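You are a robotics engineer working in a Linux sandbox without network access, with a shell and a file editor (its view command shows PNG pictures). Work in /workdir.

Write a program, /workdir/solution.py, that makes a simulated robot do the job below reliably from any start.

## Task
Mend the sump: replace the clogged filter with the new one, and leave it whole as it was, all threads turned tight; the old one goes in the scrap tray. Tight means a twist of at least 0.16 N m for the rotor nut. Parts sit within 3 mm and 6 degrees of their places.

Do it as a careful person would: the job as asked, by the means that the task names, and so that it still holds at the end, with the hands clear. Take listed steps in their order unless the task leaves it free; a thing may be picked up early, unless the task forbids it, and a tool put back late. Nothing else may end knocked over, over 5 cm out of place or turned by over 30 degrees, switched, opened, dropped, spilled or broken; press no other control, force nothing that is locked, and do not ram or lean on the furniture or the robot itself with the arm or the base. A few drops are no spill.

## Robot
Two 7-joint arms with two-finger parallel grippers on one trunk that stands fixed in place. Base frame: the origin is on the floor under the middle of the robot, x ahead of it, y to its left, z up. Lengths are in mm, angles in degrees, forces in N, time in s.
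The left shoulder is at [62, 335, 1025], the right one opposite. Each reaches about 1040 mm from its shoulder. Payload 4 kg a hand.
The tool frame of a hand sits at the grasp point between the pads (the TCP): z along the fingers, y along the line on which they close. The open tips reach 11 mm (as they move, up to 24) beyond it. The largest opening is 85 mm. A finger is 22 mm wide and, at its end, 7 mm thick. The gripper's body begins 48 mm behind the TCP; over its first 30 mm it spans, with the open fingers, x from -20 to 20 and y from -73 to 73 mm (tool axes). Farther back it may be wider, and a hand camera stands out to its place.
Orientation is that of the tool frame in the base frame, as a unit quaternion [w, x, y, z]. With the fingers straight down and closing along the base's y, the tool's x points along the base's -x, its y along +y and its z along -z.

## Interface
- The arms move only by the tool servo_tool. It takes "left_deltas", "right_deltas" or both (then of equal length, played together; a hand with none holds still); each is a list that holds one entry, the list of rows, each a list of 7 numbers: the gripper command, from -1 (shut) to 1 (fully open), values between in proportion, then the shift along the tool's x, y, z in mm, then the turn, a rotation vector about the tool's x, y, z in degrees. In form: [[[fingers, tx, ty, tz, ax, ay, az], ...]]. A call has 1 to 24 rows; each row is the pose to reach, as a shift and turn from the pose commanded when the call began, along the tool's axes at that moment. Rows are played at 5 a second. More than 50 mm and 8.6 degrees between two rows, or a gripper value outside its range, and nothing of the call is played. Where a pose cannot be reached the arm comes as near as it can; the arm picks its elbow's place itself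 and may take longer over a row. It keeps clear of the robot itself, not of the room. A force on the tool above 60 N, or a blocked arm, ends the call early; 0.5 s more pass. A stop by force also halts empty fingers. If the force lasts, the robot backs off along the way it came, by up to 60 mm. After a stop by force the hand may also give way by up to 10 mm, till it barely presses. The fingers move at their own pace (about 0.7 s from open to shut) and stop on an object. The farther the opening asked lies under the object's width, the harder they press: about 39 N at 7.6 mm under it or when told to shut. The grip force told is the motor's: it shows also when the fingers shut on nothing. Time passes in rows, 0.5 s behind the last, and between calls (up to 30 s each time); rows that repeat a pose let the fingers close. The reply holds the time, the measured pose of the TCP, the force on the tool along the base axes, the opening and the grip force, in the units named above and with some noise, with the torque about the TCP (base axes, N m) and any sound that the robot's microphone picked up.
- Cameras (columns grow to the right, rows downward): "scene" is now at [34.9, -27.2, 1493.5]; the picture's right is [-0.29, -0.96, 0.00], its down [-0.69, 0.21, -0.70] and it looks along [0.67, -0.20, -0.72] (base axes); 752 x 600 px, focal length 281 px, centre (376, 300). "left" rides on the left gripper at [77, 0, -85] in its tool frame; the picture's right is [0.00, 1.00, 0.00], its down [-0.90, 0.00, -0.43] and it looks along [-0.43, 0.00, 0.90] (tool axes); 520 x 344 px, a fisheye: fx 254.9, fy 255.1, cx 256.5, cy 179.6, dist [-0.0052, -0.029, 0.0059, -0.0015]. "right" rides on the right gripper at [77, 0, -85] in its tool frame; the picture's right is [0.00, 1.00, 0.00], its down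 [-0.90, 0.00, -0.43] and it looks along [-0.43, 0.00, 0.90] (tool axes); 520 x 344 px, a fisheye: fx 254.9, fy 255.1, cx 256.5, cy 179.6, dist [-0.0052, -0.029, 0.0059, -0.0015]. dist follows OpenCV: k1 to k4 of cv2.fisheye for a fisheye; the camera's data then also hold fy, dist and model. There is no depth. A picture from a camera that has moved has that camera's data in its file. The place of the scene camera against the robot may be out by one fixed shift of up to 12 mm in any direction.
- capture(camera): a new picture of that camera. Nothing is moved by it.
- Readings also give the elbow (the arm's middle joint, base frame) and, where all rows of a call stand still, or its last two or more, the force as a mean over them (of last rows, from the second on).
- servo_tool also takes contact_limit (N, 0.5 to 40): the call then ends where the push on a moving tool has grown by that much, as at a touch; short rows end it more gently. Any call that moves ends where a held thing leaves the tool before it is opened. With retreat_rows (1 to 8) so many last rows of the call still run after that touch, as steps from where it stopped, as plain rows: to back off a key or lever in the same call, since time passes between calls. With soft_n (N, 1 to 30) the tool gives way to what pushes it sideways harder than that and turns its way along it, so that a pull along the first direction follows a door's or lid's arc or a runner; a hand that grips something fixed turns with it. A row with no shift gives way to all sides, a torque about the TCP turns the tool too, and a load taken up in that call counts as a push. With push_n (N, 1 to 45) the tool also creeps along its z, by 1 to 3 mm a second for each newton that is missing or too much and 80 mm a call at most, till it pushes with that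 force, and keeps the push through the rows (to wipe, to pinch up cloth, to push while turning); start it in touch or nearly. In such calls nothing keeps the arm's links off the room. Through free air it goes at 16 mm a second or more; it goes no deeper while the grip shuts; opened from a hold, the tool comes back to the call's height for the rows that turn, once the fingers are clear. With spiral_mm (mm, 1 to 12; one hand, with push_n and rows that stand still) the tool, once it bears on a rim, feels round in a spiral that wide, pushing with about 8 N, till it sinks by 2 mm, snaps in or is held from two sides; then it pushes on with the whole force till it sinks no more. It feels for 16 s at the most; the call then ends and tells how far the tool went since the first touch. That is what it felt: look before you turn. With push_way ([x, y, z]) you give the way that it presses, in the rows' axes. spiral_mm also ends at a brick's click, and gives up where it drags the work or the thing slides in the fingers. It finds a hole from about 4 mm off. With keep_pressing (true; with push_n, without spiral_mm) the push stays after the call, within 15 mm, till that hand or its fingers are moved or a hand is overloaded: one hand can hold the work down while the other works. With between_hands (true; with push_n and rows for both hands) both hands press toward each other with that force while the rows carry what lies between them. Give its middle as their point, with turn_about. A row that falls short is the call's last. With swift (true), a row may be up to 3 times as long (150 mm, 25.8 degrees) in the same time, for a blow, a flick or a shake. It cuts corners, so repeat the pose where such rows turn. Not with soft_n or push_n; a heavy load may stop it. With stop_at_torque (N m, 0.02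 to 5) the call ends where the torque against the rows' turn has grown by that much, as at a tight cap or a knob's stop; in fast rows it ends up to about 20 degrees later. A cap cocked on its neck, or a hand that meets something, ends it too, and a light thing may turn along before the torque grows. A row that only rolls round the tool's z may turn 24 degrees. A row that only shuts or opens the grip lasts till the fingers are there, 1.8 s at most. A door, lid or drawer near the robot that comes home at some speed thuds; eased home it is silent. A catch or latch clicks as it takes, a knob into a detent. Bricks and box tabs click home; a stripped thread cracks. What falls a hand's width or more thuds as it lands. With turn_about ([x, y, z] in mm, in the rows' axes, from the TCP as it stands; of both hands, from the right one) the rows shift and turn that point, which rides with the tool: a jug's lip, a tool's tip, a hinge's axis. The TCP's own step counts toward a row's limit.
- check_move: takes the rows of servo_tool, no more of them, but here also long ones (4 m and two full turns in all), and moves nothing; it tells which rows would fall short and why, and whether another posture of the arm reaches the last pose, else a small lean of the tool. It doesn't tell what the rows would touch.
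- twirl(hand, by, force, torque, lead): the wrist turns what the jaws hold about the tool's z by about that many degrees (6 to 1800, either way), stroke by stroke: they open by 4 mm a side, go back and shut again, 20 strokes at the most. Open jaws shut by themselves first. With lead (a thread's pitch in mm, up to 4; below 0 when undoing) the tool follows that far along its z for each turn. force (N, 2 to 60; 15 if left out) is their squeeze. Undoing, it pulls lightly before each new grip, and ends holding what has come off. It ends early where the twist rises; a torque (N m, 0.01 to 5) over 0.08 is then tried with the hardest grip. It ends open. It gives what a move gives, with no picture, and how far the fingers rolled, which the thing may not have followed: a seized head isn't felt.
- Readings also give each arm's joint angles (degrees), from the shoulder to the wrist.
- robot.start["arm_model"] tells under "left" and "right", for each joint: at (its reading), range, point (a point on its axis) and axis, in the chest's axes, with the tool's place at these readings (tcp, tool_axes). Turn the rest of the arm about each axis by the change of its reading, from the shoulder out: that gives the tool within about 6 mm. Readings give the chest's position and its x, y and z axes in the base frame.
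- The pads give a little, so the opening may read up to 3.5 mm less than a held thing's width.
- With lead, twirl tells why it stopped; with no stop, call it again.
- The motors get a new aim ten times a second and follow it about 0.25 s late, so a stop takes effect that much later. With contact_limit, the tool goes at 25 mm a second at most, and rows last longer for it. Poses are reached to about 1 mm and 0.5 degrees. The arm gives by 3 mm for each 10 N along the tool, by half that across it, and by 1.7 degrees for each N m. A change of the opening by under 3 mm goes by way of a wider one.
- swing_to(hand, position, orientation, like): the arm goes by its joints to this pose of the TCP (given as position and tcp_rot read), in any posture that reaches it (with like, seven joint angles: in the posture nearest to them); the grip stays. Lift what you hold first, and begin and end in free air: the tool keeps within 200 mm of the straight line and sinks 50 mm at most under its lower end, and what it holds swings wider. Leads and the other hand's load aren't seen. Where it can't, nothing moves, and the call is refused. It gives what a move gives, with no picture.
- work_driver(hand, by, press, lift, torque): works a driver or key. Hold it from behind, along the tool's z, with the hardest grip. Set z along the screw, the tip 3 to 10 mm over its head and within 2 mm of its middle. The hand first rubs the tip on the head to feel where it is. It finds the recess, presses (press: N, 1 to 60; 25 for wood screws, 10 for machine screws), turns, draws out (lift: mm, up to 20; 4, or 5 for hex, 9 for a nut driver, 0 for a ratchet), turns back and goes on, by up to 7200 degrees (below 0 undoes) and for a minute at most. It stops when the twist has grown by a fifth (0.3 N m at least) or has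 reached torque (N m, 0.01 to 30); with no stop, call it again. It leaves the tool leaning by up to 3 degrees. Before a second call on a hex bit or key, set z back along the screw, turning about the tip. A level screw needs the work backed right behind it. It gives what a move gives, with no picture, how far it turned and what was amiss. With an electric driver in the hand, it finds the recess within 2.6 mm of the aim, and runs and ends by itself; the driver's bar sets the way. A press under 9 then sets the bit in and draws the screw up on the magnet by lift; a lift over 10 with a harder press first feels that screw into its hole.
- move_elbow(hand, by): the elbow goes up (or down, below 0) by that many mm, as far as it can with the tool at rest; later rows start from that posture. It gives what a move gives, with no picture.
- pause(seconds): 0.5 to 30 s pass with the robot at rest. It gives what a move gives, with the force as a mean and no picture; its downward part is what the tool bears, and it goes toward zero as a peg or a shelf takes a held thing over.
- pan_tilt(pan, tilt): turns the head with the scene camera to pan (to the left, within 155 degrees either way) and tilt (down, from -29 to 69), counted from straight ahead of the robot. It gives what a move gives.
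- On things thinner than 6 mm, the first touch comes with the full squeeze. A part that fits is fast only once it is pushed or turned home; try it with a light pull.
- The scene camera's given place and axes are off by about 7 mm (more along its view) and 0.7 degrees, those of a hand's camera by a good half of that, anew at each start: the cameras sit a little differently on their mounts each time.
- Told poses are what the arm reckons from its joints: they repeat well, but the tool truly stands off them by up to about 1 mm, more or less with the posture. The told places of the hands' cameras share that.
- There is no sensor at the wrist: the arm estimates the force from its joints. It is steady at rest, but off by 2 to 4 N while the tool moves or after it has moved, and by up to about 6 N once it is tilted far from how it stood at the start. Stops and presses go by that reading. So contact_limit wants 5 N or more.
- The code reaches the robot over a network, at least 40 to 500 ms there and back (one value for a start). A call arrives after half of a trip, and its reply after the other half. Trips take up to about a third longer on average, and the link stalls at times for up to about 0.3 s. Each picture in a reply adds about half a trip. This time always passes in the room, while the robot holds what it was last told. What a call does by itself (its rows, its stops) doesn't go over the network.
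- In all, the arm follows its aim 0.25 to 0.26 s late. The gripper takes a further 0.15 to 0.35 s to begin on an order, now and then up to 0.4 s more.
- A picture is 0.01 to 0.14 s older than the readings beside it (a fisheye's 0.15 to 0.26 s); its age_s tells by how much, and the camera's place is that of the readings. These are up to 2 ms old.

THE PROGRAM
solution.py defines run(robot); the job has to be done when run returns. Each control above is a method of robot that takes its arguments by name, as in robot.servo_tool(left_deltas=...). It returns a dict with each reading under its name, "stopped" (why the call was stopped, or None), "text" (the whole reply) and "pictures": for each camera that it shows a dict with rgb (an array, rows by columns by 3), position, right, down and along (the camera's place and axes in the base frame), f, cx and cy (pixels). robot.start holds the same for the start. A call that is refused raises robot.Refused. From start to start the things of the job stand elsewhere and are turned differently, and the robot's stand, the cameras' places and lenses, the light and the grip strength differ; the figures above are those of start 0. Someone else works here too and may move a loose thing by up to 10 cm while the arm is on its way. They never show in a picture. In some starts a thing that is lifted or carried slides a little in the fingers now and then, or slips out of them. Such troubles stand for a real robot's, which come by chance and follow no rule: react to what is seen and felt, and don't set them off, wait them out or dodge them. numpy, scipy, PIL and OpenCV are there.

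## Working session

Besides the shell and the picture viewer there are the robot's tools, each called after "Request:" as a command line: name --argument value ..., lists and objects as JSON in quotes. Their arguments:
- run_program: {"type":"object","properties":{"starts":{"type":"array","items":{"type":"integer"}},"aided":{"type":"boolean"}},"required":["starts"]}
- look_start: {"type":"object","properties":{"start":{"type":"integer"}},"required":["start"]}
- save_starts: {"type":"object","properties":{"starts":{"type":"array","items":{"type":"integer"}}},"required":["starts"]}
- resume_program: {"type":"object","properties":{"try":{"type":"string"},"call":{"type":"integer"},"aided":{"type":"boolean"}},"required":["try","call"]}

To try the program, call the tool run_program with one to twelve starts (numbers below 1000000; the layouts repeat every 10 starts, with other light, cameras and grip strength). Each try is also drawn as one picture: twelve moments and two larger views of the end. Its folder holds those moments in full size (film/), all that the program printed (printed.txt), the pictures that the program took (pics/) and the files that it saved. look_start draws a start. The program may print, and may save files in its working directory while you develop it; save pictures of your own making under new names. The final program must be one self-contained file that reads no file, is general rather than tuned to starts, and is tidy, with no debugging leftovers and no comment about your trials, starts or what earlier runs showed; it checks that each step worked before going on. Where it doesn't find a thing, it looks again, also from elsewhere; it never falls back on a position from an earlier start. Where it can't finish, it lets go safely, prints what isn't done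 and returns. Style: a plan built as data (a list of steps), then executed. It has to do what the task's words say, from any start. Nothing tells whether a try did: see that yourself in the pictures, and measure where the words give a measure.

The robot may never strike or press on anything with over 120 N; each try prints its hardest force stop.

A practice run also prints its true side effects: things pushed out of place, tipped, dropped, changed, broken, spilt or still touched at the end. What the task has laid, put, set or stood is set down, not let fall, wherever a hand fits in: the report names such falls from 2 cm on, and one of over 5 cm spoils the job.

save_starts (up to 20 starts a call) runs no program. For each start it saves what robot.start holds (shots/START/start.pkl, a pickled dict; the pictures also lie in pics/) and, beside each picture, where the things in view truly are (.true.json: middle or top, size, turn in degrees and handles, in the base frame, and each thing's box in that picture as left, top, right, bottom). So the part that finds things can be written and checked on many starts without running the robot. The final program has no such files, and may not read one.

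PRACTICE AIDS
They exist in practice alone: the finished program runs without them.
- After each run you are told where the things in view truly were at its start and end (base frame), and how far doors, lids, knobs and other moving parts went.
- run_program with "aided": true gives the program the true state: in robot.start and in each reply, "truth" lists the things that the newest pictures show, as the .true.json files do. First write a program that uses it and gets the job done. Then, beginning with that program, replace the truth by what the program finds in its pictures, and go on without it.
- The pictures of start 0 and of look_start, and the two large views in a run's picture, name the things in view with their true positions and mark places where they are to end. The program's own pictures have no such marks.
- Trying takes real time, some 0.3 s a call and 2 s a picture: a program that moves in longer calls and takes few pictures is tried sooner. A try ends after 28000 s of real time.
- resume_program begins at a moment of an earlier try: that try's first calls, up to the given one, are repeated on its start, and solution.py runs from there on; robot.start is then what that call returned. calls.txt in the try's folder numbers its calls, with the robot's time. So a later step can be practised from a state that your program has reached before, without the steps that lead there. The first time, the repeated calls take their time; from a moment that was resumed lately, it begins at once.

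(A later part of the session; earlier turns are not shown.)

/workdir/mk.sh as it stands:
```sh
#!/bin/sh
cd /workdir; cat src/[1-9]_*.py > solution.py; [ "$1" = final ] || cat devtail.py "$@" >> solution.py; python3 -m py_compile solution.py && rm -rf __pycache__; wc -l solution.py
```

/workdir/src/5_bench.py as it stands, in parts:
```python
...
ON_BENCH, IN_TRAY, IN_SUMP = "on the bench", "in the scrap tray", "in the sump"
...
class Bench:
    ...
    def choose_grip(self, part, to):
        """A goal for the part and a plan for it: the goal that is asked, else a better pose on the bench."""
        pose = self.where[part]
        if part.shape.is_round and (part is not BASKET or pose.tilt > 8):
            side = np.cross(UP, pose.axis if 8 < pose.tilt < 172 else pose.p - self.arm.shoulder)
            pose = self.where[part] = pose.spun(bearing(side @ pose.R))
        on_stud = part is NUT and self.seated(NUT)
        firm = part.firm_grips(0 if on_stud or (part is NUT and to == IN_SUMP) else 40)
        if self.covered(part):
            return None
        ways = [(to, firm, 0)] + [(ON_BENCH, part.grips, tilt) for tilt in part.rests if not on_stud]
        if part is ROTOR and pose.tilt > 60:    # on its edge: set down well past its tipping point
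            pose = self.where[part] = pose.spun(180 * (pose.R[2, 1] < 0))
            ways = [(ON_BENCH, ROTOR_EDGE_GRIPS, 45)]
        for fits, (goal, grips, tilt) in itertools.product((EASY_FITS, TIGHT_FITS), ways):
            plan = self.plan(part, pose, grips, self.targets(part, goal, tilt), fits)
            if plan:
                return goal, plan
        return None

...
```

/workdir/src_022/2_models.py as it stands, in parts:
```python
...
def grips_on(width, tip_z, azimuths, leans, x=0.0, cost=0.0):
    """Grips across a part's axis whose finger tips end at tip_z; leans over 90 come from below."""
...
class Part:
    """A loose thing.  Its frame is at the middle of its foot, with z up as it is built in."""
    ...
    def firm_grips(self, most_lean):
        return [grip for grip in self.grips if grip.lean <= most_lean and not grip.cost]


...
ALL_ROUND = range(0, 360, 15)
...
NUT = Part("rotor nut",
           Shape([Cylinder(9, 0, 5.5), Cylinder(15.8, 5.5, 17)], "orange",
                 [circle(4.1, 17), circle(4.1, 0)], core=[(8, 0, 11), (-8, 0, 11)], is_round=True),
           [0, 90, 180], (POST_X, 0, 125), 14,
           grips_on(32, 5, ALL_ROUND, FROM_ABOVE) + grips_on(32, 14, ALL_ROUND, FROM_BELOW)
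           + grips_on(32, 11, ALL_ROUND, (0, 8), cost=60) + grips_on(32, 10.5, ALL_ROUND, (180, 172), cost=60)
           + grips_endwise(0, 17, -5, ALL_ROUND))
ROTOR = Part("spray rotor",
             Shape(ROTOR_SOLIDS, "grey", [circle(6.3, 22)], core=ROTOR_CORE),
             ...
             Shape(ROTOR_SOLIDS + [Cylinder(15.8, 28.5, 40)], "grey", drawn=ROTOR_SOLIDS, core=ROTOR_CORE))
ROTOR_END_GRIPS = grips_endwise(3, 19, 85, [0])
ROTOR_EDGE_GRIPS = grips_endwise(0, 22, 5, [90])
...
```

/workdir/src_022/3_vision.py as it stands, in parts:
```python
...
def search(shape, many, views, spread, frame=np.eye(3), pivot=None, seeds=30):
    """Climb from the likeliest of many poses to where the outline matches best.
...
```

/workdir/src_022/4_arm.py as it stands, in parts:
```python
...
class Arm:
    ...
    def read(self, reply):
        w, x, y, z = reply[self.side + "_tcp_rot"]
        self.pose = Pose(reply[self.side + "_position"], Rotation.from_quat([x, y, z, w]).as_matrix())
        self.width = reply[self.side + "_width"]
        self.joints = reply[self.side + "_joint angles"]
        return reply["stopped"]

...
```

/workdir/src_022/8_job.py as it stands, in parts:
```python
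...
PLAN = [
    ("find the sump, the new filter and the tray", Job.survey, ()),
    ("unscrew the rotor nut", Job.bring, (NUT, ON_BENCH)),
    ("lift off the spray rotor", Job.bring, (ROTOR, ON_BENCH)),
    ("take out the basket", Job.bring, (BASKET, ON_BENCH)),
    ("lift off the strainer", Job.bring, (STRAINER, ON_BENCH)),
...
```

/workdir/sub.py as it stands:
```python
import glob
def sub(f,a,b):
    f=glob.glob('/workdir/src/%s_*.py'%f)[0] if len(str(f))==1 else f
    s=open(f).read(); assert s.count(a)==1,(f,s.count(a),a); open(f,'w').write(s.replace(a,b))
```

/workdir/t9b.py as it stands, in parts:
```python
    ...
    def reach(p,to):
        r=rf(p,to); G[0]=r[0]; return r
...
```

```bash
cd /workdir && grep -n "ROTOR_END_GRIPS =" src/*.py && python - <<'E'
from sub import sub
import glob
k=[f for f in glob.glob('src/[1-9]_*.py') if 'ROTOR_END_GRIPS =' in open(f).read()][0]
sub(k,'''ROTOR = Part("spray rotor",''','''STUD_GRIPS = grips_on(32, 5, ALL_ROUND, [0]) + grips_on(32, 5, ALL_ROUND, (2, 4, 6), cost=100)
ROTOR = Part("spray rotor",''')
sub(5,'''        firm = part.firm_grips(0 if on_stud or (part is NUT and to == IN_SUMP) else 40)
''','''        firm = STUD_GRIPS if on_stud or (part is NUT and to == IN_SUMP) else part.firm_grips(40)
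''')
E
cat > exp_lean.py <<'E'

_run2 = run
def run(robot):
    lean = (3, 4, 6)[int(abs(robot.start["right_position"][0] * 10 + robot.start["right_joint angles"][0] * 10)) % 3]
    print("lean", lean)
    STUD_GRIPS[:] = grips_on(32, 5, ALL_ROUND, [lean])
    PLAN[:] = [PLAN[0], PLAN[1], PLAN[10], PLAN[11], PLAN[12]]
    _run2(robot)
E
./mk.sh final; timeout 500 python t31b.py 4 6 > /tmp/a.txt & (timeout 500 python t31b.py 9 11; timeout 200 python t31b.py 13 14) > /tmp/b.txt; wait; cat /tmp/a.txt /tmp/b.txt; ./mk.sh exp_lean.py
```

```text
src/2_models.py:131:ROTOR_END_GRIPS = grips_endwise(3, 19, 85, [0])
1983 solution.py
4 sump 768 -305 filter [715. -28.] tray [ 851. -644.] FAIL put the spray rotor back basket turn 0.0 593 [6, 0, 8, 40, 32, 8, 40, 8, 0, 0, 0, 0, 0, 0, 0, 0, 0] []
5 sump 718 -55 filter [751. 171.] tray [ 687. -459.] ok basket turn 0.0 387 [4, 0, 8, 8, 8, 32, 8, 8, 0, 4] []
9 sump 768 -305 filter [818. -15.] tray [ 744. -745.] FAIL put the spray rotor back basket turn 0.0 612 [6, 0, 8, 40, 16, 24, 40, 8, 0, 0, 0, 0, 0, 0, 0, 0, 0] []
10 sump 768 -105 filter [769. 110.] tray [ 750. -571.] FAIL unscrew the rotor nut basket turn 0.0 125 [] ['rotor nut: it cannot be gripped where it lies']
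13 sump 768 -255 filter [866. -81.] tray [ 752. -650.] FAIL put the spray rotor back basket turn -0.0 621 [6, 0, 8, 40, 16, 32, 40, 8, 0, 0, 0, 0, 0, 0, 0, 0, 0] []
2065 solution.py
```

Request:
run_program --starts '[0,1,2,3,4,5,6,7,8]' --aided true

```text
start 0: the program ran to its end; ended at 627 s after 91 calls; force stops 0; side effects: none; picture: runs/025_start0/film.png
truly, at the start (base frame, mm): filter middle [727.0, -19.0, 771.0], turned 126.0 degrees; flat strainer middle [668.0, -205.0, 819.0], turned -90.0 degrees; blue basket middle [668.0, -160.0, 802.0], turned -90.0 degrees; spray rotor middle [668.0, -250.0, 853.0], turned -90.0 degrees; rotor nut middle [668.0, -250.0, 874.0], turned -90.0 degrees; scrap tray top [709.0, -558.0, 744.0], turned -113.0 degrees
truly, at the end (base frame, mm): filter middle [727.0, -19.0, 771.0], turned 126.0 degrees; flat strainer middle [668.0, -205.0, 819.0], turned -90.0 degrees; blue basket middle [668.0, -160.0, 802.0], turned -90.0 degrees; spray rotor middle [668.0, -250.0, 853.0], turned -90.0 degrees; rotor nut middle [668.0, -250.0, 874.0], turned -97.0 degrees; scrap tray top [709.0, -558.0, 744.0], turned -113.0 degrees
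lean 3
The filter is replaced and the sump is whole again.

start 1: the program ran to its end; ended at 617 s after 89 calls; force stops 0; side effects: none; picture: runs/025_start1/film.png
truly, at the start (base frame, mm): filter middle [833.0, -106.0, 771.0], turned 54.0 degrees; flat strainer middle [668.0, -155.0, 819.0], turned -90.0 degrees; blue basket middle [668.0, -110.0, 802.0], turned -90.0 degrees; spray rotor middle [668.0, -200.0, 853.0], turned -90.0 degrees; rotor nut middle [668.0, -200.0, 874.0], turned -90.0 degrees; scrap tray top [681.0, -486.0, 744.0], turned -67.0 degrees; scrap tray middle [681.0, -486.0, 757.0], turned -67.0 degrees
truly, at the end (base frame, mm): filter middle [833.0, -106.0, 771.0], turned 54.0 degrees; flat strainer middle [668.0, -155.0, 819.0], turned -90.0 degrees; blue basket middle [668.0, -110.0, 802.0], turned -90.0 degrees; spray rotor middle [668.0, -200.0, 853.0], turned -90.0 degrees; rotor nut middle [668.0, -200.0, 874.0], turned -91.0 degrees; scrap tray top [681.0, -486.0, 744.0], turned -67.0 degrees
lean 4
The filter is replaced and the sump is whole again.

start 2: the program ran to its end; ended at 611 s after 88 calls; force stops 0; side effects: none; picture: runs/025_start2/film.png
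truly, at the start (base frame, mm): filter middle [682.0, 130.0, 771.0], turned 28.0 degrees; flat strainer middle [668.0, -155.0, 819.0], turned -90.0 degrees; blue basket middle [668.0, -110.0, 802.0], turned -90.0 degrees; spray rotor middle [668.0, -200.0, 853.0], turned -90.0 degrees; rotor nut middle [668.0, -200.0, 874.0], turned -90.0 degrees; scrap tray top [857.0, -569.0, 744.0], turned -89.0 degrees
truly, at the end (base frame, mm): filter middle [682.0, 130.0, 771.0], turned 28.0 degrees; flat strainer middle [668.0, -155.0, 819.0], turned -90.0 degrees; blue basket middle [668.0, -110.0, 802.0], turned -90.0 degrees; spray rotor middle [668.0, -200.0, 853.0], turned -90.0 degrees; rotor nut middle [668.0, -200.0, 874.0], turned -98.0 degrees; scrap tray top [857.0, -569.0, 744.0], turned -89.0 degrees
lean 4
The filter is replaced and the sump is whole again.

start 3: the program ran to its end; ended at 639 s after 93 calls; force stops 0; side effects: none; picture: runs/025_start3/film.png
truly, at the start (base frame, mm): filter middle [804.0, -56.0, 771.0], turned -150.0 degrees; flat strainer middle [668.0, -105.0, 819.0], turned -90.0 degrees; blue basket middle [668.0, -60.0, 802.0], turned -90.0 degrees; spray rotor middle [668.0, -150.0, 853.0], turned -90.0 degrees; rotor nut middle [668.0, -150.0, 874.0], turned -90.0 degrees; scrap tray top [664.0, -609.0, 744.0], turned -114.0 degrees
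truly, at the end (base frame, mm): filter middle [804.0, -56.0, 771.0], turned -150.0 degrees; flat strainer middle [668.0, -105.0, 819.0], turned -90.0 degrees; blue basket middle [668.0, -60.0, 802.0], turned -90.0 degrees; spray rotor middle [668.0, -150.0, 853.0], turned -90.0 degrees; rotor nut middle [668.0, -150.0, 874.0], turned 82.0 degrees; scrap tray top [664.0, -609.0, 744.0], turned -114.0 degrees
lean 6
The filter is replaced and the sump is whole again.

start 4: the program ran to its end; ended at 627 s after 86 calls; force stops 0; side effects: none; picture: runs/025_start4/film.png
truly, at the start (base frame, mm): filter middle [589.0, -6.0, 771.0], turned 44.0 degrees; flat strainer middle [668.0, -205.0, 819.0], turned -90.0 degrees; blue basket middle [668.0, -160.0, 802.0], turned -90.0 degrees; spray rotor middle [668.0, -250.0, 853.0], turned -90.0 degrees; rotor nut middle [668.0, -250.0, 874.0], turned -90.0 degrees; scrap tray top [830.0, -566.0, 744.0], turned -103.0 degrees
truly, at the end (base frame, mm): filter middle [589.0, -6.0, 771.0], turned 44.0 degrees; flat strainer middle [668.0, -205.0, 819.0], turned -90.0 degrees; blue basket middle [668.0, -160.0, 802.0], turned -90.0 degrees; spray rotor middle [668.0, -250.0, 853.0], turned -90.0 degrees; rotor nut middle [668.0, -250.0, 874.0], turned -114.0 degrees; scrap tray top [830.0, -566.0, 744.0], turned -103.0 degrees
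lean 6
The filter is replaced and the sump is whole again.

start 5: the program ran to its end; ended at 1412 s after 173 calls; force stops 0; side effects: none; picture: runs/025_start5/film.png
truly, at the start (base frame, mm): filter middle [725.0, 25.0, 771.0], turned 98.0 degrees; flat strainer middle [668.0, -255.0, 819.0], turned -90.0 degrees; blue basket middle [668.0, -210.0, 802.0], turned -90.0 degrees; spray rotor middle [668.0, -300.0, 853.0], turned -90.0 degrees; rotor nut middle [668.0, -300.0, 874.0], turned -90.0 degrees; scrap tray top [702.0, -744.0, 744.0], turned -106.0 degrees
truly, at the end (base frame, mm): filter middle [725.0, 25.0, 771.0], turned 98.0 degrees; flat strainer middle [668.0, -255.0, 819.0], turned -90.0 degrees; blue basket middle [668.0, -210.0, 802.0], turned -90.0 degrees; spray rotor middle [668.0, -300.0, 853.0], turned -90.0 degrees; rotor nut middle [668.0, -300.0, 874.0], turned 137.0 degrees; scrap tray top [702.0, -744.0, 744.0], turned -106.0 degrees
lean 6
rotor nut: it is not tight on its seat
rotor nut: it does not come off
rotor nut: it does not come off
The filter is replaced and the sump is whole again.

start 6: the program ran to its end; ended at 627 s after 88 calls; force stops 0; side effects: none; picture: runs/025_start6/film.png
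truly, at the start (base frame, mm): filter middle [715.0, -42.0, 771.0], turned -14.0 degrees; flat strainer middle [668.0, -205.0, 819.0], turned -90.0 degrees; blue basket middle [668.0, -160.0, 802.0], turned -90.0 degrees; spray rotor middle [668.0, -250.0, 853.0], turned -90.0 degrees; rotor nut middle [668.0, -250.0, 874.0], turned -90.0 degrees; scrap tray top [774.0, -703.0, 744.0], turned -87.0 degrees
truly, at the end (base frame, mm): filter middle [715.0, -42.0, 771.0], turned -14.0 degrees; flat strainer middle [668.0, -205.0, 819.0], turned -90.0 degrees; blue basket middle [668.0, -160.0, 802.0], turned -90.0 degrees; spray rotor middle [668.0, -250.0, 853.0], turned -90.0 degrees; rotor nut middle [668.0, -250.0, 874.0], turned -112.0 degrees; scrap tray top [774.0, -703.0, 744.0], turned -87.0 degrees
lean 3
The filter is replaced and the sump is whole again.

start 7: the program ran to its end; ended at 611 s after 81 calls; force stops 0; side effects: none; picture: runs/025_start7/film.png
truly, at the start (base frame, mm): filter middle [627.0, 149.0, 771.0], turned -123.0 degrees; flat strainer middle [718.0, -155.0, 819.0], turned -90.0 degrees; blue basket middle [718.0, -110.0, 802.0], turned -90.0 degrees; spray rotor middle [718.0, -200.0, 853.0], turned -90.0 degrees; rotor nut middle [718.0, -200.0, 874.0], turned -90.0 degrees; scrap tray top [680.0, -504.0, 744.0], turned -125.0 degrees
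truly, at the end (base frame, mm): filter middle [627.0, 149.0, 771.0], turned -123.0 degrees; flat strainer middle [718.0, -155.0, 819.0], turned -90.0 degrees; blue basket middle [718.0, -110.0, 802.0], turned -90.0 degrees; spray rotor middle [718.0, -200.0, 853.0], turned -90.0 degrees; rotor nut middle [718.0, -200.0, 874.0], turned -99.0 degrees; scrap tray top [680.0, -504.0, 744.0], turned -125.0 degrees
lean 3
The filter is replaced and the sump is whole again.

start 8: the program ran to its end; ended at 631 s after 89 calls; force stops 0; side effects: none; picture: runs/025_start8/film.png
truly, at the start (base frame, mm): filter middle [645.0, 25.0, 771.0], turned -160.0 degrees; flat strainer middle [668.0, -205.0, 819.0], turned -90.0 degrees; blue basket middle [668.0, -160.0, 802.0], turned -90.0 degrees; spray rotor middle [668.0, -250.0, 853.0], turned -90.0 degrees; rotor nut middle [668.0, -250.0, 874.0], turned -90.0 degrees; scrap tray top [731.0, -549.0, 744.0], turned -70.0 degrees
truly, at the end (base frame, mm): filter middle [645.0, 25.0, 771.0], turned -160.0 degrees; flat strainer middle [668.0, -205.0, 819.0], turned -90.0 degrees; blue basket middle [668.0, -160.0, 802.0], turned -90.0 degrees; spray rotor middle [668.0, -250.0, 853.0], turned -90.0 degrees; rotor nut middle [668.0, -250.0, 874.0], turned -97.0 degrees; scrap tray top [731.0, -549.0, 744.0], turned -70.0 degrees
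lean 3
The filter is replaced and the sump is whole again.
```

```bash
cd /workdir && for s in 5 3; do echo == $s; grep -E "twirl|fingers rolled|TROUBLE|SEE|PLAN|PUT|INSERT" runs/025_start$s/log.txt | cut -c1-270 | sed -e "s/{'hand': 'right', //" | tail -n +8; done
```

```text
== 5
 34  239.2    . twirl  'by': -720, 'force': 30, 'lead': -1.25} [668.7, -299.4, 904.0] F [-0.5, -1.1, -0.3] w 47.5 q [-8, 57, -35, 48, 29, 88, 165]  
 34  239.2      + {'fingers rolled': -720.0, 'strokes': 5}
 35  310.6    . twirl  'by': -720, 'force': 30, 'lead': -1.25} [670.7, -299.1, 908.3] F [0.0, -0.1, 0.4] w 44.9 q [-6, 56, -31, 48, 27, 88, 156]  
 35  310.6      + {'fingers rolled': -710.0, 'strokes': 5}
 36  330.0    . twirl  'by': -720, 'force': 30, 'lead': -1.25} [672.6, -298.6, 915.6] F [-0.8, -1.7, -0.4] w 29.5 q [-6, 56, -30, 46, 26, 89, 157] STOP: it has come off its thread and is still held  
 36  330.0      + {'fingers rolled': -180.0, 'strokes': 2}
 48  354.6 SEE rotor nut 1.18 [ 654.6 -602.1  740.1] y60.2 t0.4 TRUE [654.0, -601.0, 748.0] y-142.0 t0 z740.0 0.0s
 48  354.6 PUT on the bench True
 51  358.1 SEE rotor nut 1.19 [ 654.3 -601.9  740.1] y60.2 t0.4 TRUE [654.0, -601.0, 748.0] y-142.0 t0 z740.0 0.0s
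 51  358.1 PLAN rotor nut in the sump lean 6 cost 0.0 w 32 open 48 wind -0 -> [ 667.8 -300.9  864.4] y89.9 t0.0 wind -3 0.0s
 54  361.6 SEE rotor nut 1.20 [ 654.3 -601.8  740.1] y65.9 t0.4 TRUE [654.0, -601.0, 748.0] y-142.0 t0 z740.0 0.0s
 67  387.1 INSERT rotor nut [ 667.8 -300.9  864.4] y89.9 t0.0 hand [ 669.3 -300.9  893.3]
 74  396.9 SEE rotor nut 1.16 [ 667.6 -300.5  871.9] y89.9 t0.0 TRUE [668.0, -300.0, 881.0] y-114.0 t0 z873.0 0.1s
 74  396.9 PUT in the sump True
 74  396.9 PLAN rotor nut in the sump lean 6 cost 0.0 w 32 open 48 wind 0 -> [ 667.8 -300.9  864.4] y89.9 t0.0 wind -3 0.1s
 76  398.4 SEE rotor nut 1.15 [ 668.4 -300.7  872.4] y93.3 t0.0 TRUE [668.0, -300.0, 881.0] y-114.0 t0 z873.0 0.1s
 81  468.6    . twirl  'by': 720, 'force': 30, 'lead': 1.25, 'torque': 0.35} [670.2, -300.3, 902.8] F [0.5, 0.2, 0.2] w 44.9 q [1, 53, -4, 49, 3, 84, -1]  
 81  468.6      + {'fingers rolled': 720.0, 'strokes': 6}
 82  531.2    . twirl  'by': 720, 'force': 30, 'lead': 1.25, 'torque': 0.35} [670.5, -298.9, 902.7] F [-1.2, -0.4, 0.5] w 44.4 q [2, 53, -2, 49, 2, 84, -1]  
 82  531.2      + {'fingers rolled': 720.0, 'strokes': 6}
 83  594.5    . twirl  'by': 720, 'force': 30, 'lead': 1.25, 'torque': 0.35} [671.5, -299.0, 907.5] F [-0.3, -0.5, 1.4] w 0.0 q [6, 54, 8, 47, -5, 86, -40] STOP: the grip shut on nothing  
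 83  594.5      + {'fingers rolled': 620.0, 'strokes': 5}
 84  596.6    . twirl  'by': 720, 'force': 30, 'lead': 1.25, 'torque': 0.35} [671.6, -298.8, 907.5] F [-0.5, -0.3, 0.9] w 0.0 q [6, 54, 8, 47, -5, 86, -40] STOP: the jaws are shut, and hold nothing  
 84  596.6      + {'fingers rolled': 0.0, 'strokes': 0}
 85  598.7    . twirl  'by': 720, 'force': 30, 'lead': 1.25, 'torque': 0.35} [671.6, -298.8, 907.5] F [-0.5, -0.4, 1.0] w 0.0 q [6, 54, 8, 47, -5, 86, -40] STOP: the jaws are shut, and hold nothing  
 85  598.7      + {'fingers rolled': 0.0, 'strokes': 0}
 90  605.3 SEE rotor nut 1.15 [ 667.9 -300.8  864.4] y-90.1 t0.0 TRUE [668.0, -300.0, 874.0] y-32.0 t0 z865.0 0.1s
 90  605.3 PLAN rotor nut in the sump lean 6 cost 0.0 w 32 open 48 wind -0 -> [ 667.8 -300.9  864.4] y89.9 t0.0 wind -3 0.1s
 92  607.4 SEE rotor nut 1.15 [ 667.9 -300.8  864.5] y93.2 t0.0 TRUE [668.0, -300.0, 874.0] y-32.0 t0 z865.0 0.1s
 97  676.1    . twirl  'by': -720, 'force': 30, 'lead': -1.25} [669.6, -299.7, 899.2] F [-0.3, -1.2, 1.5] w 46.8 q [-8, 56, -33, 50, 27, 86, 157]  
 97  676.1      + {'fingers rolled': -710.0, 'strokes': 5}
 98  748.1    . twirl  'by': -720, 'force': 30, 'lead': -1.25} [669.8, -299.5, 902.6] F [0.4, -0.4, -0.1] w 44.9 q [-8, 56, -32, 49, 27, 86, 157]  
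 98  748.1      + {'fingers rolled': -720.0, 'strokes': 5}
 99  819.5    . twirl  'by': -720, 'force': 30, 'lead': -1.25} [670.8, -300.0, 907.7] F [-0.3, 0.2, 1.9] w 44.9 q [-8, 56, -32, 49, 27, 86, 158]  
 99  819.5      + {'fingers rolled': -720.0, 'strokes': 5}
100  872.5    . twirl  'by': -720, 'force': 30, 'lead': -1.25} [671.9, -297.8, 914.6] F [0.2, -1.1, 2.2] w 0.0 q [6, 52, 5, 49, -2, 84, -8] STOP: the grip shut on nothing  
100  872.5      + {'fingers rolled': -360.0, 'strokes': 3}
101  874.5    . twirl  'by': -720, 'force': 30, 'lead': -1.25} [671.9, -297.8, 914.6] F [0.0, -0.7, 1.9] w 0.0 q [6, 52, 5, 49, -2, 84, -8] STOP: the jaws are shut, and hold nothing  
101  874.5      + {'fingers rolled': 0.0, 'strokes': 0}
102  876.6    . twirl  'by': -720, 'force': 30, 'lead': -1.25} [671.9, -297.8, 914.6] F [0.1, -0.8, 1.8] w 0.0 q [6, 52, 5, 49, -2, 84, -8] STOP: the jaws are shut, and hold nothing  
102  876.6      + {'fingers rolled': 0.0, 'strokes': 0}
104  880.0 TROUBLE it does not come off
106  881.9 SEE rotor nut 1.15 [ 667.6 -300.7  870.4] y93.2 t0.0 TRUE [668.0, -300.0, 881.0] y-51.0 t0 z873.0 0.1s
108  885.7 SEE rotor nut 1.17 [ 667.5 -300.6  871.6] y93.2 t0.0 TRUE [668.0, -300.0, 881.0] y-51.0 t0 z873.0 0.1s
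111  892.2 SEE rotor nut 1.14 [ 668.  -300.7  869.6] y93.2 t0.0 TRUE [668.0, -300.0, 881.0] y-51.0 t0 z873.0 0.1s
111  892.2 SEE rotor nut 1.15 [ 667.7 -300.9  870.4] y93.2 t0.0 TRUE [668.0, -300.0, 881.0] y-51.0 t0 z873.0 0.1s
111  892.2 PLAN rotor nut in the sump lean 6 cost 0.0 w 32 open 48 wind 0 -> [ 667.8 -300.9  864.4] y89.9 t0.0 wind -3 0.1s
113  898.1 SEE rotor nut 1.14 [ 667.5 -300.5  871.8] y93.2 t0.0 TRUE [668.0, -300.0, 881.0] y-51.0 t0 z873.0 0.1s
120  977.0    . twirl  'by': -720, 'force': 30, 'lead': -1.25} [670.9, -300.4, 907.6] F [-0.8, 0.0, 1.7] w 47.5 q [-9, 56, -32, 49, 24, 86, 152]  
120  977.0      + {'fingers rolled': -711.0, 'strokes': 6}
121 1042.7    . twirl  'by': -720, 'force': 30, 'lead': -1.25} [670.6, -299.5, 915.0] F [0.4, 0.5, 2.2] w 45.6 q [3, 52, 3, 49, -4, 84, -7] STOP: it turns too hard, or the strokes slip, at about 0.89 N m  
121 1042.7      + {'fingers rolled': -240.0, 'strokes': 6}
122 1045.5    . twirl  'by': -720, 'force': 30, 'lead': -1.25} [670.6, -299.5, 915.0] F [0.3, 0.4, 1.9] w 0.0 q [3, 52, 3, 49, -4, 84, -7] STOP: the jaws are shut, and hold nothing  
122 1045.5      + {'fingers rolled': 0.0, 'strokes': 0}
123 1047.6    . twirl  'by': -720, 'force': 30, 'lead': -1.25} [670.6, -299.5, 915.0] F [0.5, 0.4, 1.8] w 0.0 q [3, 52, 3, 49, -4, 84, -7] STOP: the jaws are shut, and hold nothing  
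123 1047.6      + {'fingers rolled': 0.0, 'strokes': 0}
124 1049.6    . twirl  'by': -720, 'force': 30, 'lead': -1.25} [670.6, -299.5, 915.0] F [0.7, 0.3, 2.0] w 0.0 q [3, 52, 3, 49, -4, 84, -7] STOP: the jaws are shut, and hold nothing  
124 1049.6      + {'fingers rolled': 0.0, 'strokes': 0}
125 1051.7    . twirl  'by': -720, 'force': 30, 'lead': -1.25} [670.6, -299.5, 915.0] F [0.4, 0.4, 2.6] w 0.0 q [3, 52, 3, 49, -4, 84, -7] STOP: the jaws are shut, and hold nothing  
125 1051.7      + {'fingers rolled': 0.0, 'strokes': 0}
127 1055.1 TROUBLE it does not come off
129 1057.0 SEE rotor nut 1.16 [ 667.8 -300.8  871.6] y93.2 t0.0 TRUE [668.0, -300.0, 881.0] y-43.0 t0 z873.0 0.0s
131 1060.6 SEE rotor nut 1.15 [ 667.7 -300.5  871.7] y93.2 t0.0 TRUE [668.0, -300.0, 881.0] y-43.0 t0 z873.0 0.1s
134 1067.1 SEE rotor nut 1.11 [ 667.9 -300.2  870. ] y93.2 t0.0 TRUE [668.0, -300.0, 881.0] y-43.0 t0 z873.0 0.0s
134 1067.1 SEE rotor nut 1.14 [ 667.7 -300.7  871.2] y93.2 t0.0 TRUE [668.0, -300.0, 881.0] y-43.0 t0 z873.0 0.1s
134 1067.1 PLAN rotor nut in the sump lean 6 cost 0.0 w 32 open 48 wind 0 -> [ 667.8 -300.9  864.4] y89.9 t0.0 wind -3 0.1s
136 1072.3 SEE rotor nut 1.11 [ 667.6 -300.8  871.5] y93.2 t0.0 TRUE [668.0, -300.0, 881.0] y-43.0 t0 z873.0 0.1s
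143 1151.5    . twirl  'by': -720, 'force': 30, 'lead': -1.25} [675.5, -300.8, 907.0] F [-1.5, -0.3, 1.1] w 47.5 q [-7, 58, -31, 44, 25, 89, 156]  
143 1151.5      + {'fingers rolled': -711.0, 'strokes': 6}
144 1171.1    . twirl  'by': -720, 'force': 30, 'lead': -1.25} [667.4, -299.1, 914.6] F [-1.8, -0.2, 1.1] w 31.9 q [-8, 56, -32, 47, 24, 88, 156] STOP: it has come off its thread and is still held  
144 1171.1      + {'fingers rolled': -180.0, 'strokes': 2}
149 1181.0 INSERT rotor nut [ 667.8 -300.9  864.4] y89.9 t0.0 hand [ 672.5 -301.   899.6]
156 1190.4 SEE rotor nut 1.17 [ 668.  -300.8  872.3] y89.9 t0.0 TRUE [668.0, -300.0, 881.0] y137.0 t0 z873.0 0.1s
156 1190.4 PUT in the sump True
156 1190.4 PLAN rotor nut in the sump lean 6 cost 0.0 w 32 open 48 wind 0 -> [ 667.8 -300.9  864.4] y89.9 t0.0 wind -3 0.1s
158 1192.2 SEE rotor nut 1.12 [ 668.  -300.7  871.9] y93.2 t0.0 TRUE [668.0, -300.0, 881.0] y137.0 t0 z873.0 0.1s
164 1263.3    . twirl  'by': 720, 'force': 30, 'lead': 1.25, 'torque': 0.35} [669.6, -300.5, 900.6] F [-0.6, 0.3, 1.7] w 47.5 q [3, 53, 0, 50, 1, 83, 0]  
164 1263.3      + {'fingers rolled': 720.0, 'strokes': 6}
165 1325.1    . twirl  'by': 720, 'force': 30, 'lead': 1.25, 'torque': 0.35} [669.9, -299.8, 900.7] F [-1.4, 0.9, 2.3] w 44.9 q [3, 53, -1, 50, 2, 83, -1]  
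165 1325.1      + {'fingers rolled': 720.0, 'strokes': 6}
166 1386.7    . twirl  'by': 720, 'force': 30, 'lead': 1.25, 'torque': 0.35} [669.9, -299.6, 900.9] F [-0.9, 0.5, 2.1] w 44.9 q [12, 53, 23, 51, -16, 83, -105] STOP: the twist at the wrist rose to the torque asked for  
166 1386.7      + {'fingers rolled': 683.0, 'strokes': 6}
167 1398.7    . twirl  'by': 60, 'force': 30, 'lead': 1.25, 'torque': 0.35} [670.2, -299.4, 901.2] F [-1.2, 0.4, 2.4] w 44.9 q [12, 53, 23, 52, -16, 83, -106] STOP: the twist at the wrist rose to the torque asked for  
167 1398.7      + {'fingers rolled': 1.0, 'strokes': 2}
172 1407.5 SEE spray rotor 0.90 [ 668.  -300.7  841.4] y-90.1 t0.0 TRUE [668.0, -300.0, 853.0] y-90.0 t0 z842.0 0.2s
== 3
 35  236.8    . twirl  'by': -720, 'force': 30, 'lead': -1.25} [666.3, -150.6, 901.4] F [1.0, -1.0, -0.3] w 44.8 q [-3, 53, -43, 62, 34, 70, 160]  
 35  236.8      + {'fingers rolled': -720.0, 'strokes': 5}
 36  308.1    . twirl  'by': -720, 'force': 30, 'lead': -1.25} [666.6, -151.0, 905.7] F [1.2, -0.5, -0.7] w 44.8 q [-3, 53, -43, 61, 33, 71, 161]  
 36  308.1      + {'fingers rolled': -720.0, 'strokes': 5}
 37  343.1    . twirl  'by': -720, 'force': 30, 'lead': -1.25} [664.6, -152.8, 915.3] F [1.5, -1.4, -1.6] w 29.4 q [-3, 52, -43, 61, 32, 72, 162] STOP: it has come off its thread and is still held  
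 37  343.1      + {'fingers rolled': -360.0, 'strokes': 3}
 51  370.9 SEE rotor nut 1.18 [ 714.9 -509.6  740. ] y74.7 t0.3 TRUE [714.0, -510.0, 748.0] y52.0 t0 z740.0 0.0s
 51  370.9 PUT on the bench True
 54  374.3 SEE rotor nut 1.16 [ 714.6 -509.4  740. ] y74.7 t0.3 TRUE [714.0, -510.0, 748.0] y52.0 t0 z740.0 0.0s
 54  374.3 PLAN rotor nut in the sump lean 6 cost 0.0 w 32 open 48 wind 0 -> [ 668.5 -149.7  864.4] y105.3 t0.0 wind -2 0.0s
 57  377.5 SEE rotor nut 1.19 [ 714.7 -509.9  740. ] y75.1 t0.3 TRUE [714.0, -510.0, 748.0] y52.0 t0 z740.0 0.0s
 69  402.6 INSERT rotor nut [ 668.5 -149.7  864.4] y105.3 t0.0 hand [ 667.4 -150.   894.3]
 76  411.9 SEE rotor nut 1.19 [ 668.5 -149.5  872.1] y105.7 t0.0 TRUE [668.0, -150.0, 881.0] y83.0 t0 z873.0 0.1s
 76  411.9 PUT in the sump True
 76  411.9 PLAN rotor nut in the sump lean 6 cost 0.0 w 32 open 48 wind 0 -> [ 668.5 -149.7  864.4] y105.3 t0.0 wind -2 0.1s
 78  413.4 SEE rotor nut 1.17 [ 668.7 -149.5  872.1] y106.8 t0.0 TRUE [668.0, -150.0, 881.0] y83.0 t0 z873.0 0.1s
 83  471.8    . twirl  'by': 720, 'force': 30, 'lead': 1.25, 'torque': 0.35} [667.3, -149.2, 899.8] F [1.3, -0.7, 1.1] w 44.8 q [33, 50, 36, 64, -29, 69, -163]  
 83  471.8      + {'fingers rolled': 720.0, 'strokes': 5}
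 84  533.3    . twirl  'by': 720, 'force': 30, 'lead': 1.25, 'torque': 0.35} [666.2, -150.0, 897.0] F [0.9, -1.2, -0.3] w 44.8 q [34, 50, 37, 65, -30, 68, -162]  
 84  533.3      + {'fingers rolled': 720.0, 'strokes': 5}
 85  595.1    . twirl  'by': 720, 'force': 30, 'lead': 1.25, 'torque': 0.35} [666.6, -149.8, 894.6] F [0.9, -2.2, -0.2] w 44.8 q [34, 50, 38, 65, -30, 68, -162]  
 85  595.1      + {'fingers rolled': 720.0, 'strokes': 5}
 86  616.4    . twirl  'by': 720, 'force': 30, 'lead': 1.25, 'torque': 0.35} [666.4, -149.8, 895.1] F [1.1, -1.5, -0.2] w 44.8 q [16, 47, -3, 63, 4, 64, -6] STOP: the twist at the wrist rose to the torque asked for  
 86  616.4      + {'fingers rolled': 1.0, 'strokes': 2}
 87  629.0    . twirl  'by': 60, 'force': 30, 'lead': 1.25, 'torque': 0.35} [666.6, -149.7, 895.2] F [0.8, -0.7, 0.2] w 44.8 q [16, 47, -3, 63, 4, 64, -6] STOP: the twist at the wrist rose to the torque asked for  
 87  629.0      + {'fingers rolled': 0.0, 'strokes': 2}
 92  634.4 SEE spray rotor 0.91 [ 668.5 -149.4  841.3] y-89.9 t0.0 TRUE [668.0, -150.0, 853.0] y-90.0 t0 z842.0 0.2s
```

```bash
cd /workdir && for d in runs/025_start{0,1,2,6,7,8,4} runs/017_start2{0..9}; do echo -n "$d: "; grep -E "\. twirl" $d/log.txt | python3 -c "
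import sys,re
o=[]
for l in sys.stdin:
    by=re.search(r\"'by': (-?\d+)\",l).group(1); z=re.search(r'\} \[([^\]]*)\]',l).group(1).split(',')[2]
    o.append(('-' if by[0]=='-' else '+')+z.strip())
print(' '.join(o))"; done
```

```text
runs/025_start0: -895.7 -898.4 -901.5 -907.1 +898.9 +896.5 +894.0 +894.0
runs/025_start1: -897.3 -899.9 -901.8 -908.8 +899.6 +898.1 +896.4 +896.6
runs/025_start2: -896.7 -900.0 -902.9 -909.1 +899.1 +897.3 +896.4 +896.5
runs/025_start6: -896.9 -899.9 -902.9 -908.7 +898.9 +896.6 +893.3 +893.5 +893.8
runs/025_start7: -895.6 -897.3 -900.7 -906.2 +899.9 +897.8 +895.6 +895.7
runs/025_start8: -895.6 -898.4 -900.9 -907.4 +899.9 +898.1 +896.7 +897.0
runs/025_start4: -898.6 -904.1 -909.5 -917.0 +899.5 +897.3 +896.0 +896.0 +896.2
runs/017_start20: -896.8 -898.9 -901.9 -907.5 +899.8 +897.8 +895.2 +895.6 +895.8
runs/017_start21: -895.5 -899.6 -902.9 -908.8 +897.2 +895.8 +894.1 +894.5 +894.9
runs/017_start22: -895.9 -899.5 -902.1 -908.0 +899.5 +896.7 +894.7 +894.8
runs/017_start23: -896.2 -898.1 -902.0 -907.9 +897.6 +895.5 +893.7 +894.0
runs/017_start24: -896.4 -899.3 -901.4 -907.4 +901.5 +899.8 +898.9 +899.1
runs/017_start25: -895.8 -899.1 -902.7 -908.8 +899.7 +897.0 +894.8 +895.1
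runs/017_start26: -895.6 -898.5 -901.4 -907.8 +899.9 +897.7 +895.5 +895.5 +895.7
runs/017_start27: -895.7 -898.2 -900.9 -906.2 +899.2 +897.2 +895.1 +895.0 +895.2
runs/017_start28: -895.5 -898.2 -901.1 -906.7 +898.3 +896.9 +895.2 +895.4
runs/017_start29: -896.6 -899.1 -902.4 -907.5 +899.4 +898.0 +895.7 +896.0
```

```bash
cd /workdir && python - <<'E'
from sub import sub
sub(2,'''STUD_GRIPS = grips_on(32, 5, ALL_ROUND, [0]) + grips_on(32, 5, ALL_ROUND, (2, 4, 6), cost=100)
''','''# On its stud the nut is turned with the hand upright, or nearly so at the limit of reach.
STUD_GRIPS = grips_on(32, 5, ALL_ROUND, [0]) + grips_on(32, 5, ALL_ROUND, (2, 4), cost=100)
''')
E
./mk.sh final && diff solution_022.py solution.py; awk 'length>119' solution.py | wc -l; python -m pyflakes solution.py 2>&1 | head; grep -n "open(" solution.py; timeout 300 python t31b.py 5 6; timeout 250 python t9b.py 3 7 5 2>&1 | grep -v swing; ./mk.sh final
```

```text
1984 solution.py
385a386,387
> # On its stud the nut is turned with the hand upright, or nearly so at the limit of reach.
> STUD_GRIPS = grips_on(32, 5, ALL_ROUND, [0]) + grips_on(32, 5, ALL_ROUND, (2, 4), cost=100)
988a991
> TURNED = 30.0       # cost of putting the basket back turned otherwise than it was
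1213,1214c1216,1217
<         poses = [place.spun(spin) for spin in (ALL_ROUND if part.shape.is_round else [0])]
<         return poses, np.zeros(len(poses))
---
>         spins = np.array(ALL_ROUND if part.shape.is_round else [0])
>         return [place.spun(spin) for spin in spins], TURNED * (spins > 0) * (part is BASKET)
1255c1258
<         if part.shape.is_round:
---
>         if part.shape.is_round and (part is not BASKET or pose.tilt > 8):
1259c1262
<         firm = part.firm_grips(0 if on_stud or (part is NUT and to == IN_SUMP) else 40)
---
>         firm = STUD_GRIPS if on_stud or (part is NUT and to == IN_SUMP) else part.firm_grips(40)
0
python3.13: No module named pyflakes
5 sump 718 -55 filter [751. 171.] tray [ 687. -459.] ok basket turn 0.0 387 [4, 0, 8, 8, 8, 32, 8, 8, 0, 4] []
spray rotor: it is upside down
3 time [471.1, 233] basket turn 0.0
spray rotor: it is upside down
7 time [445.7999999999999, 227] basket turn 0.0
spray rotor: it is upside down
5 time [484.8, 233] basket turn 0.0
1984 solution.py
```

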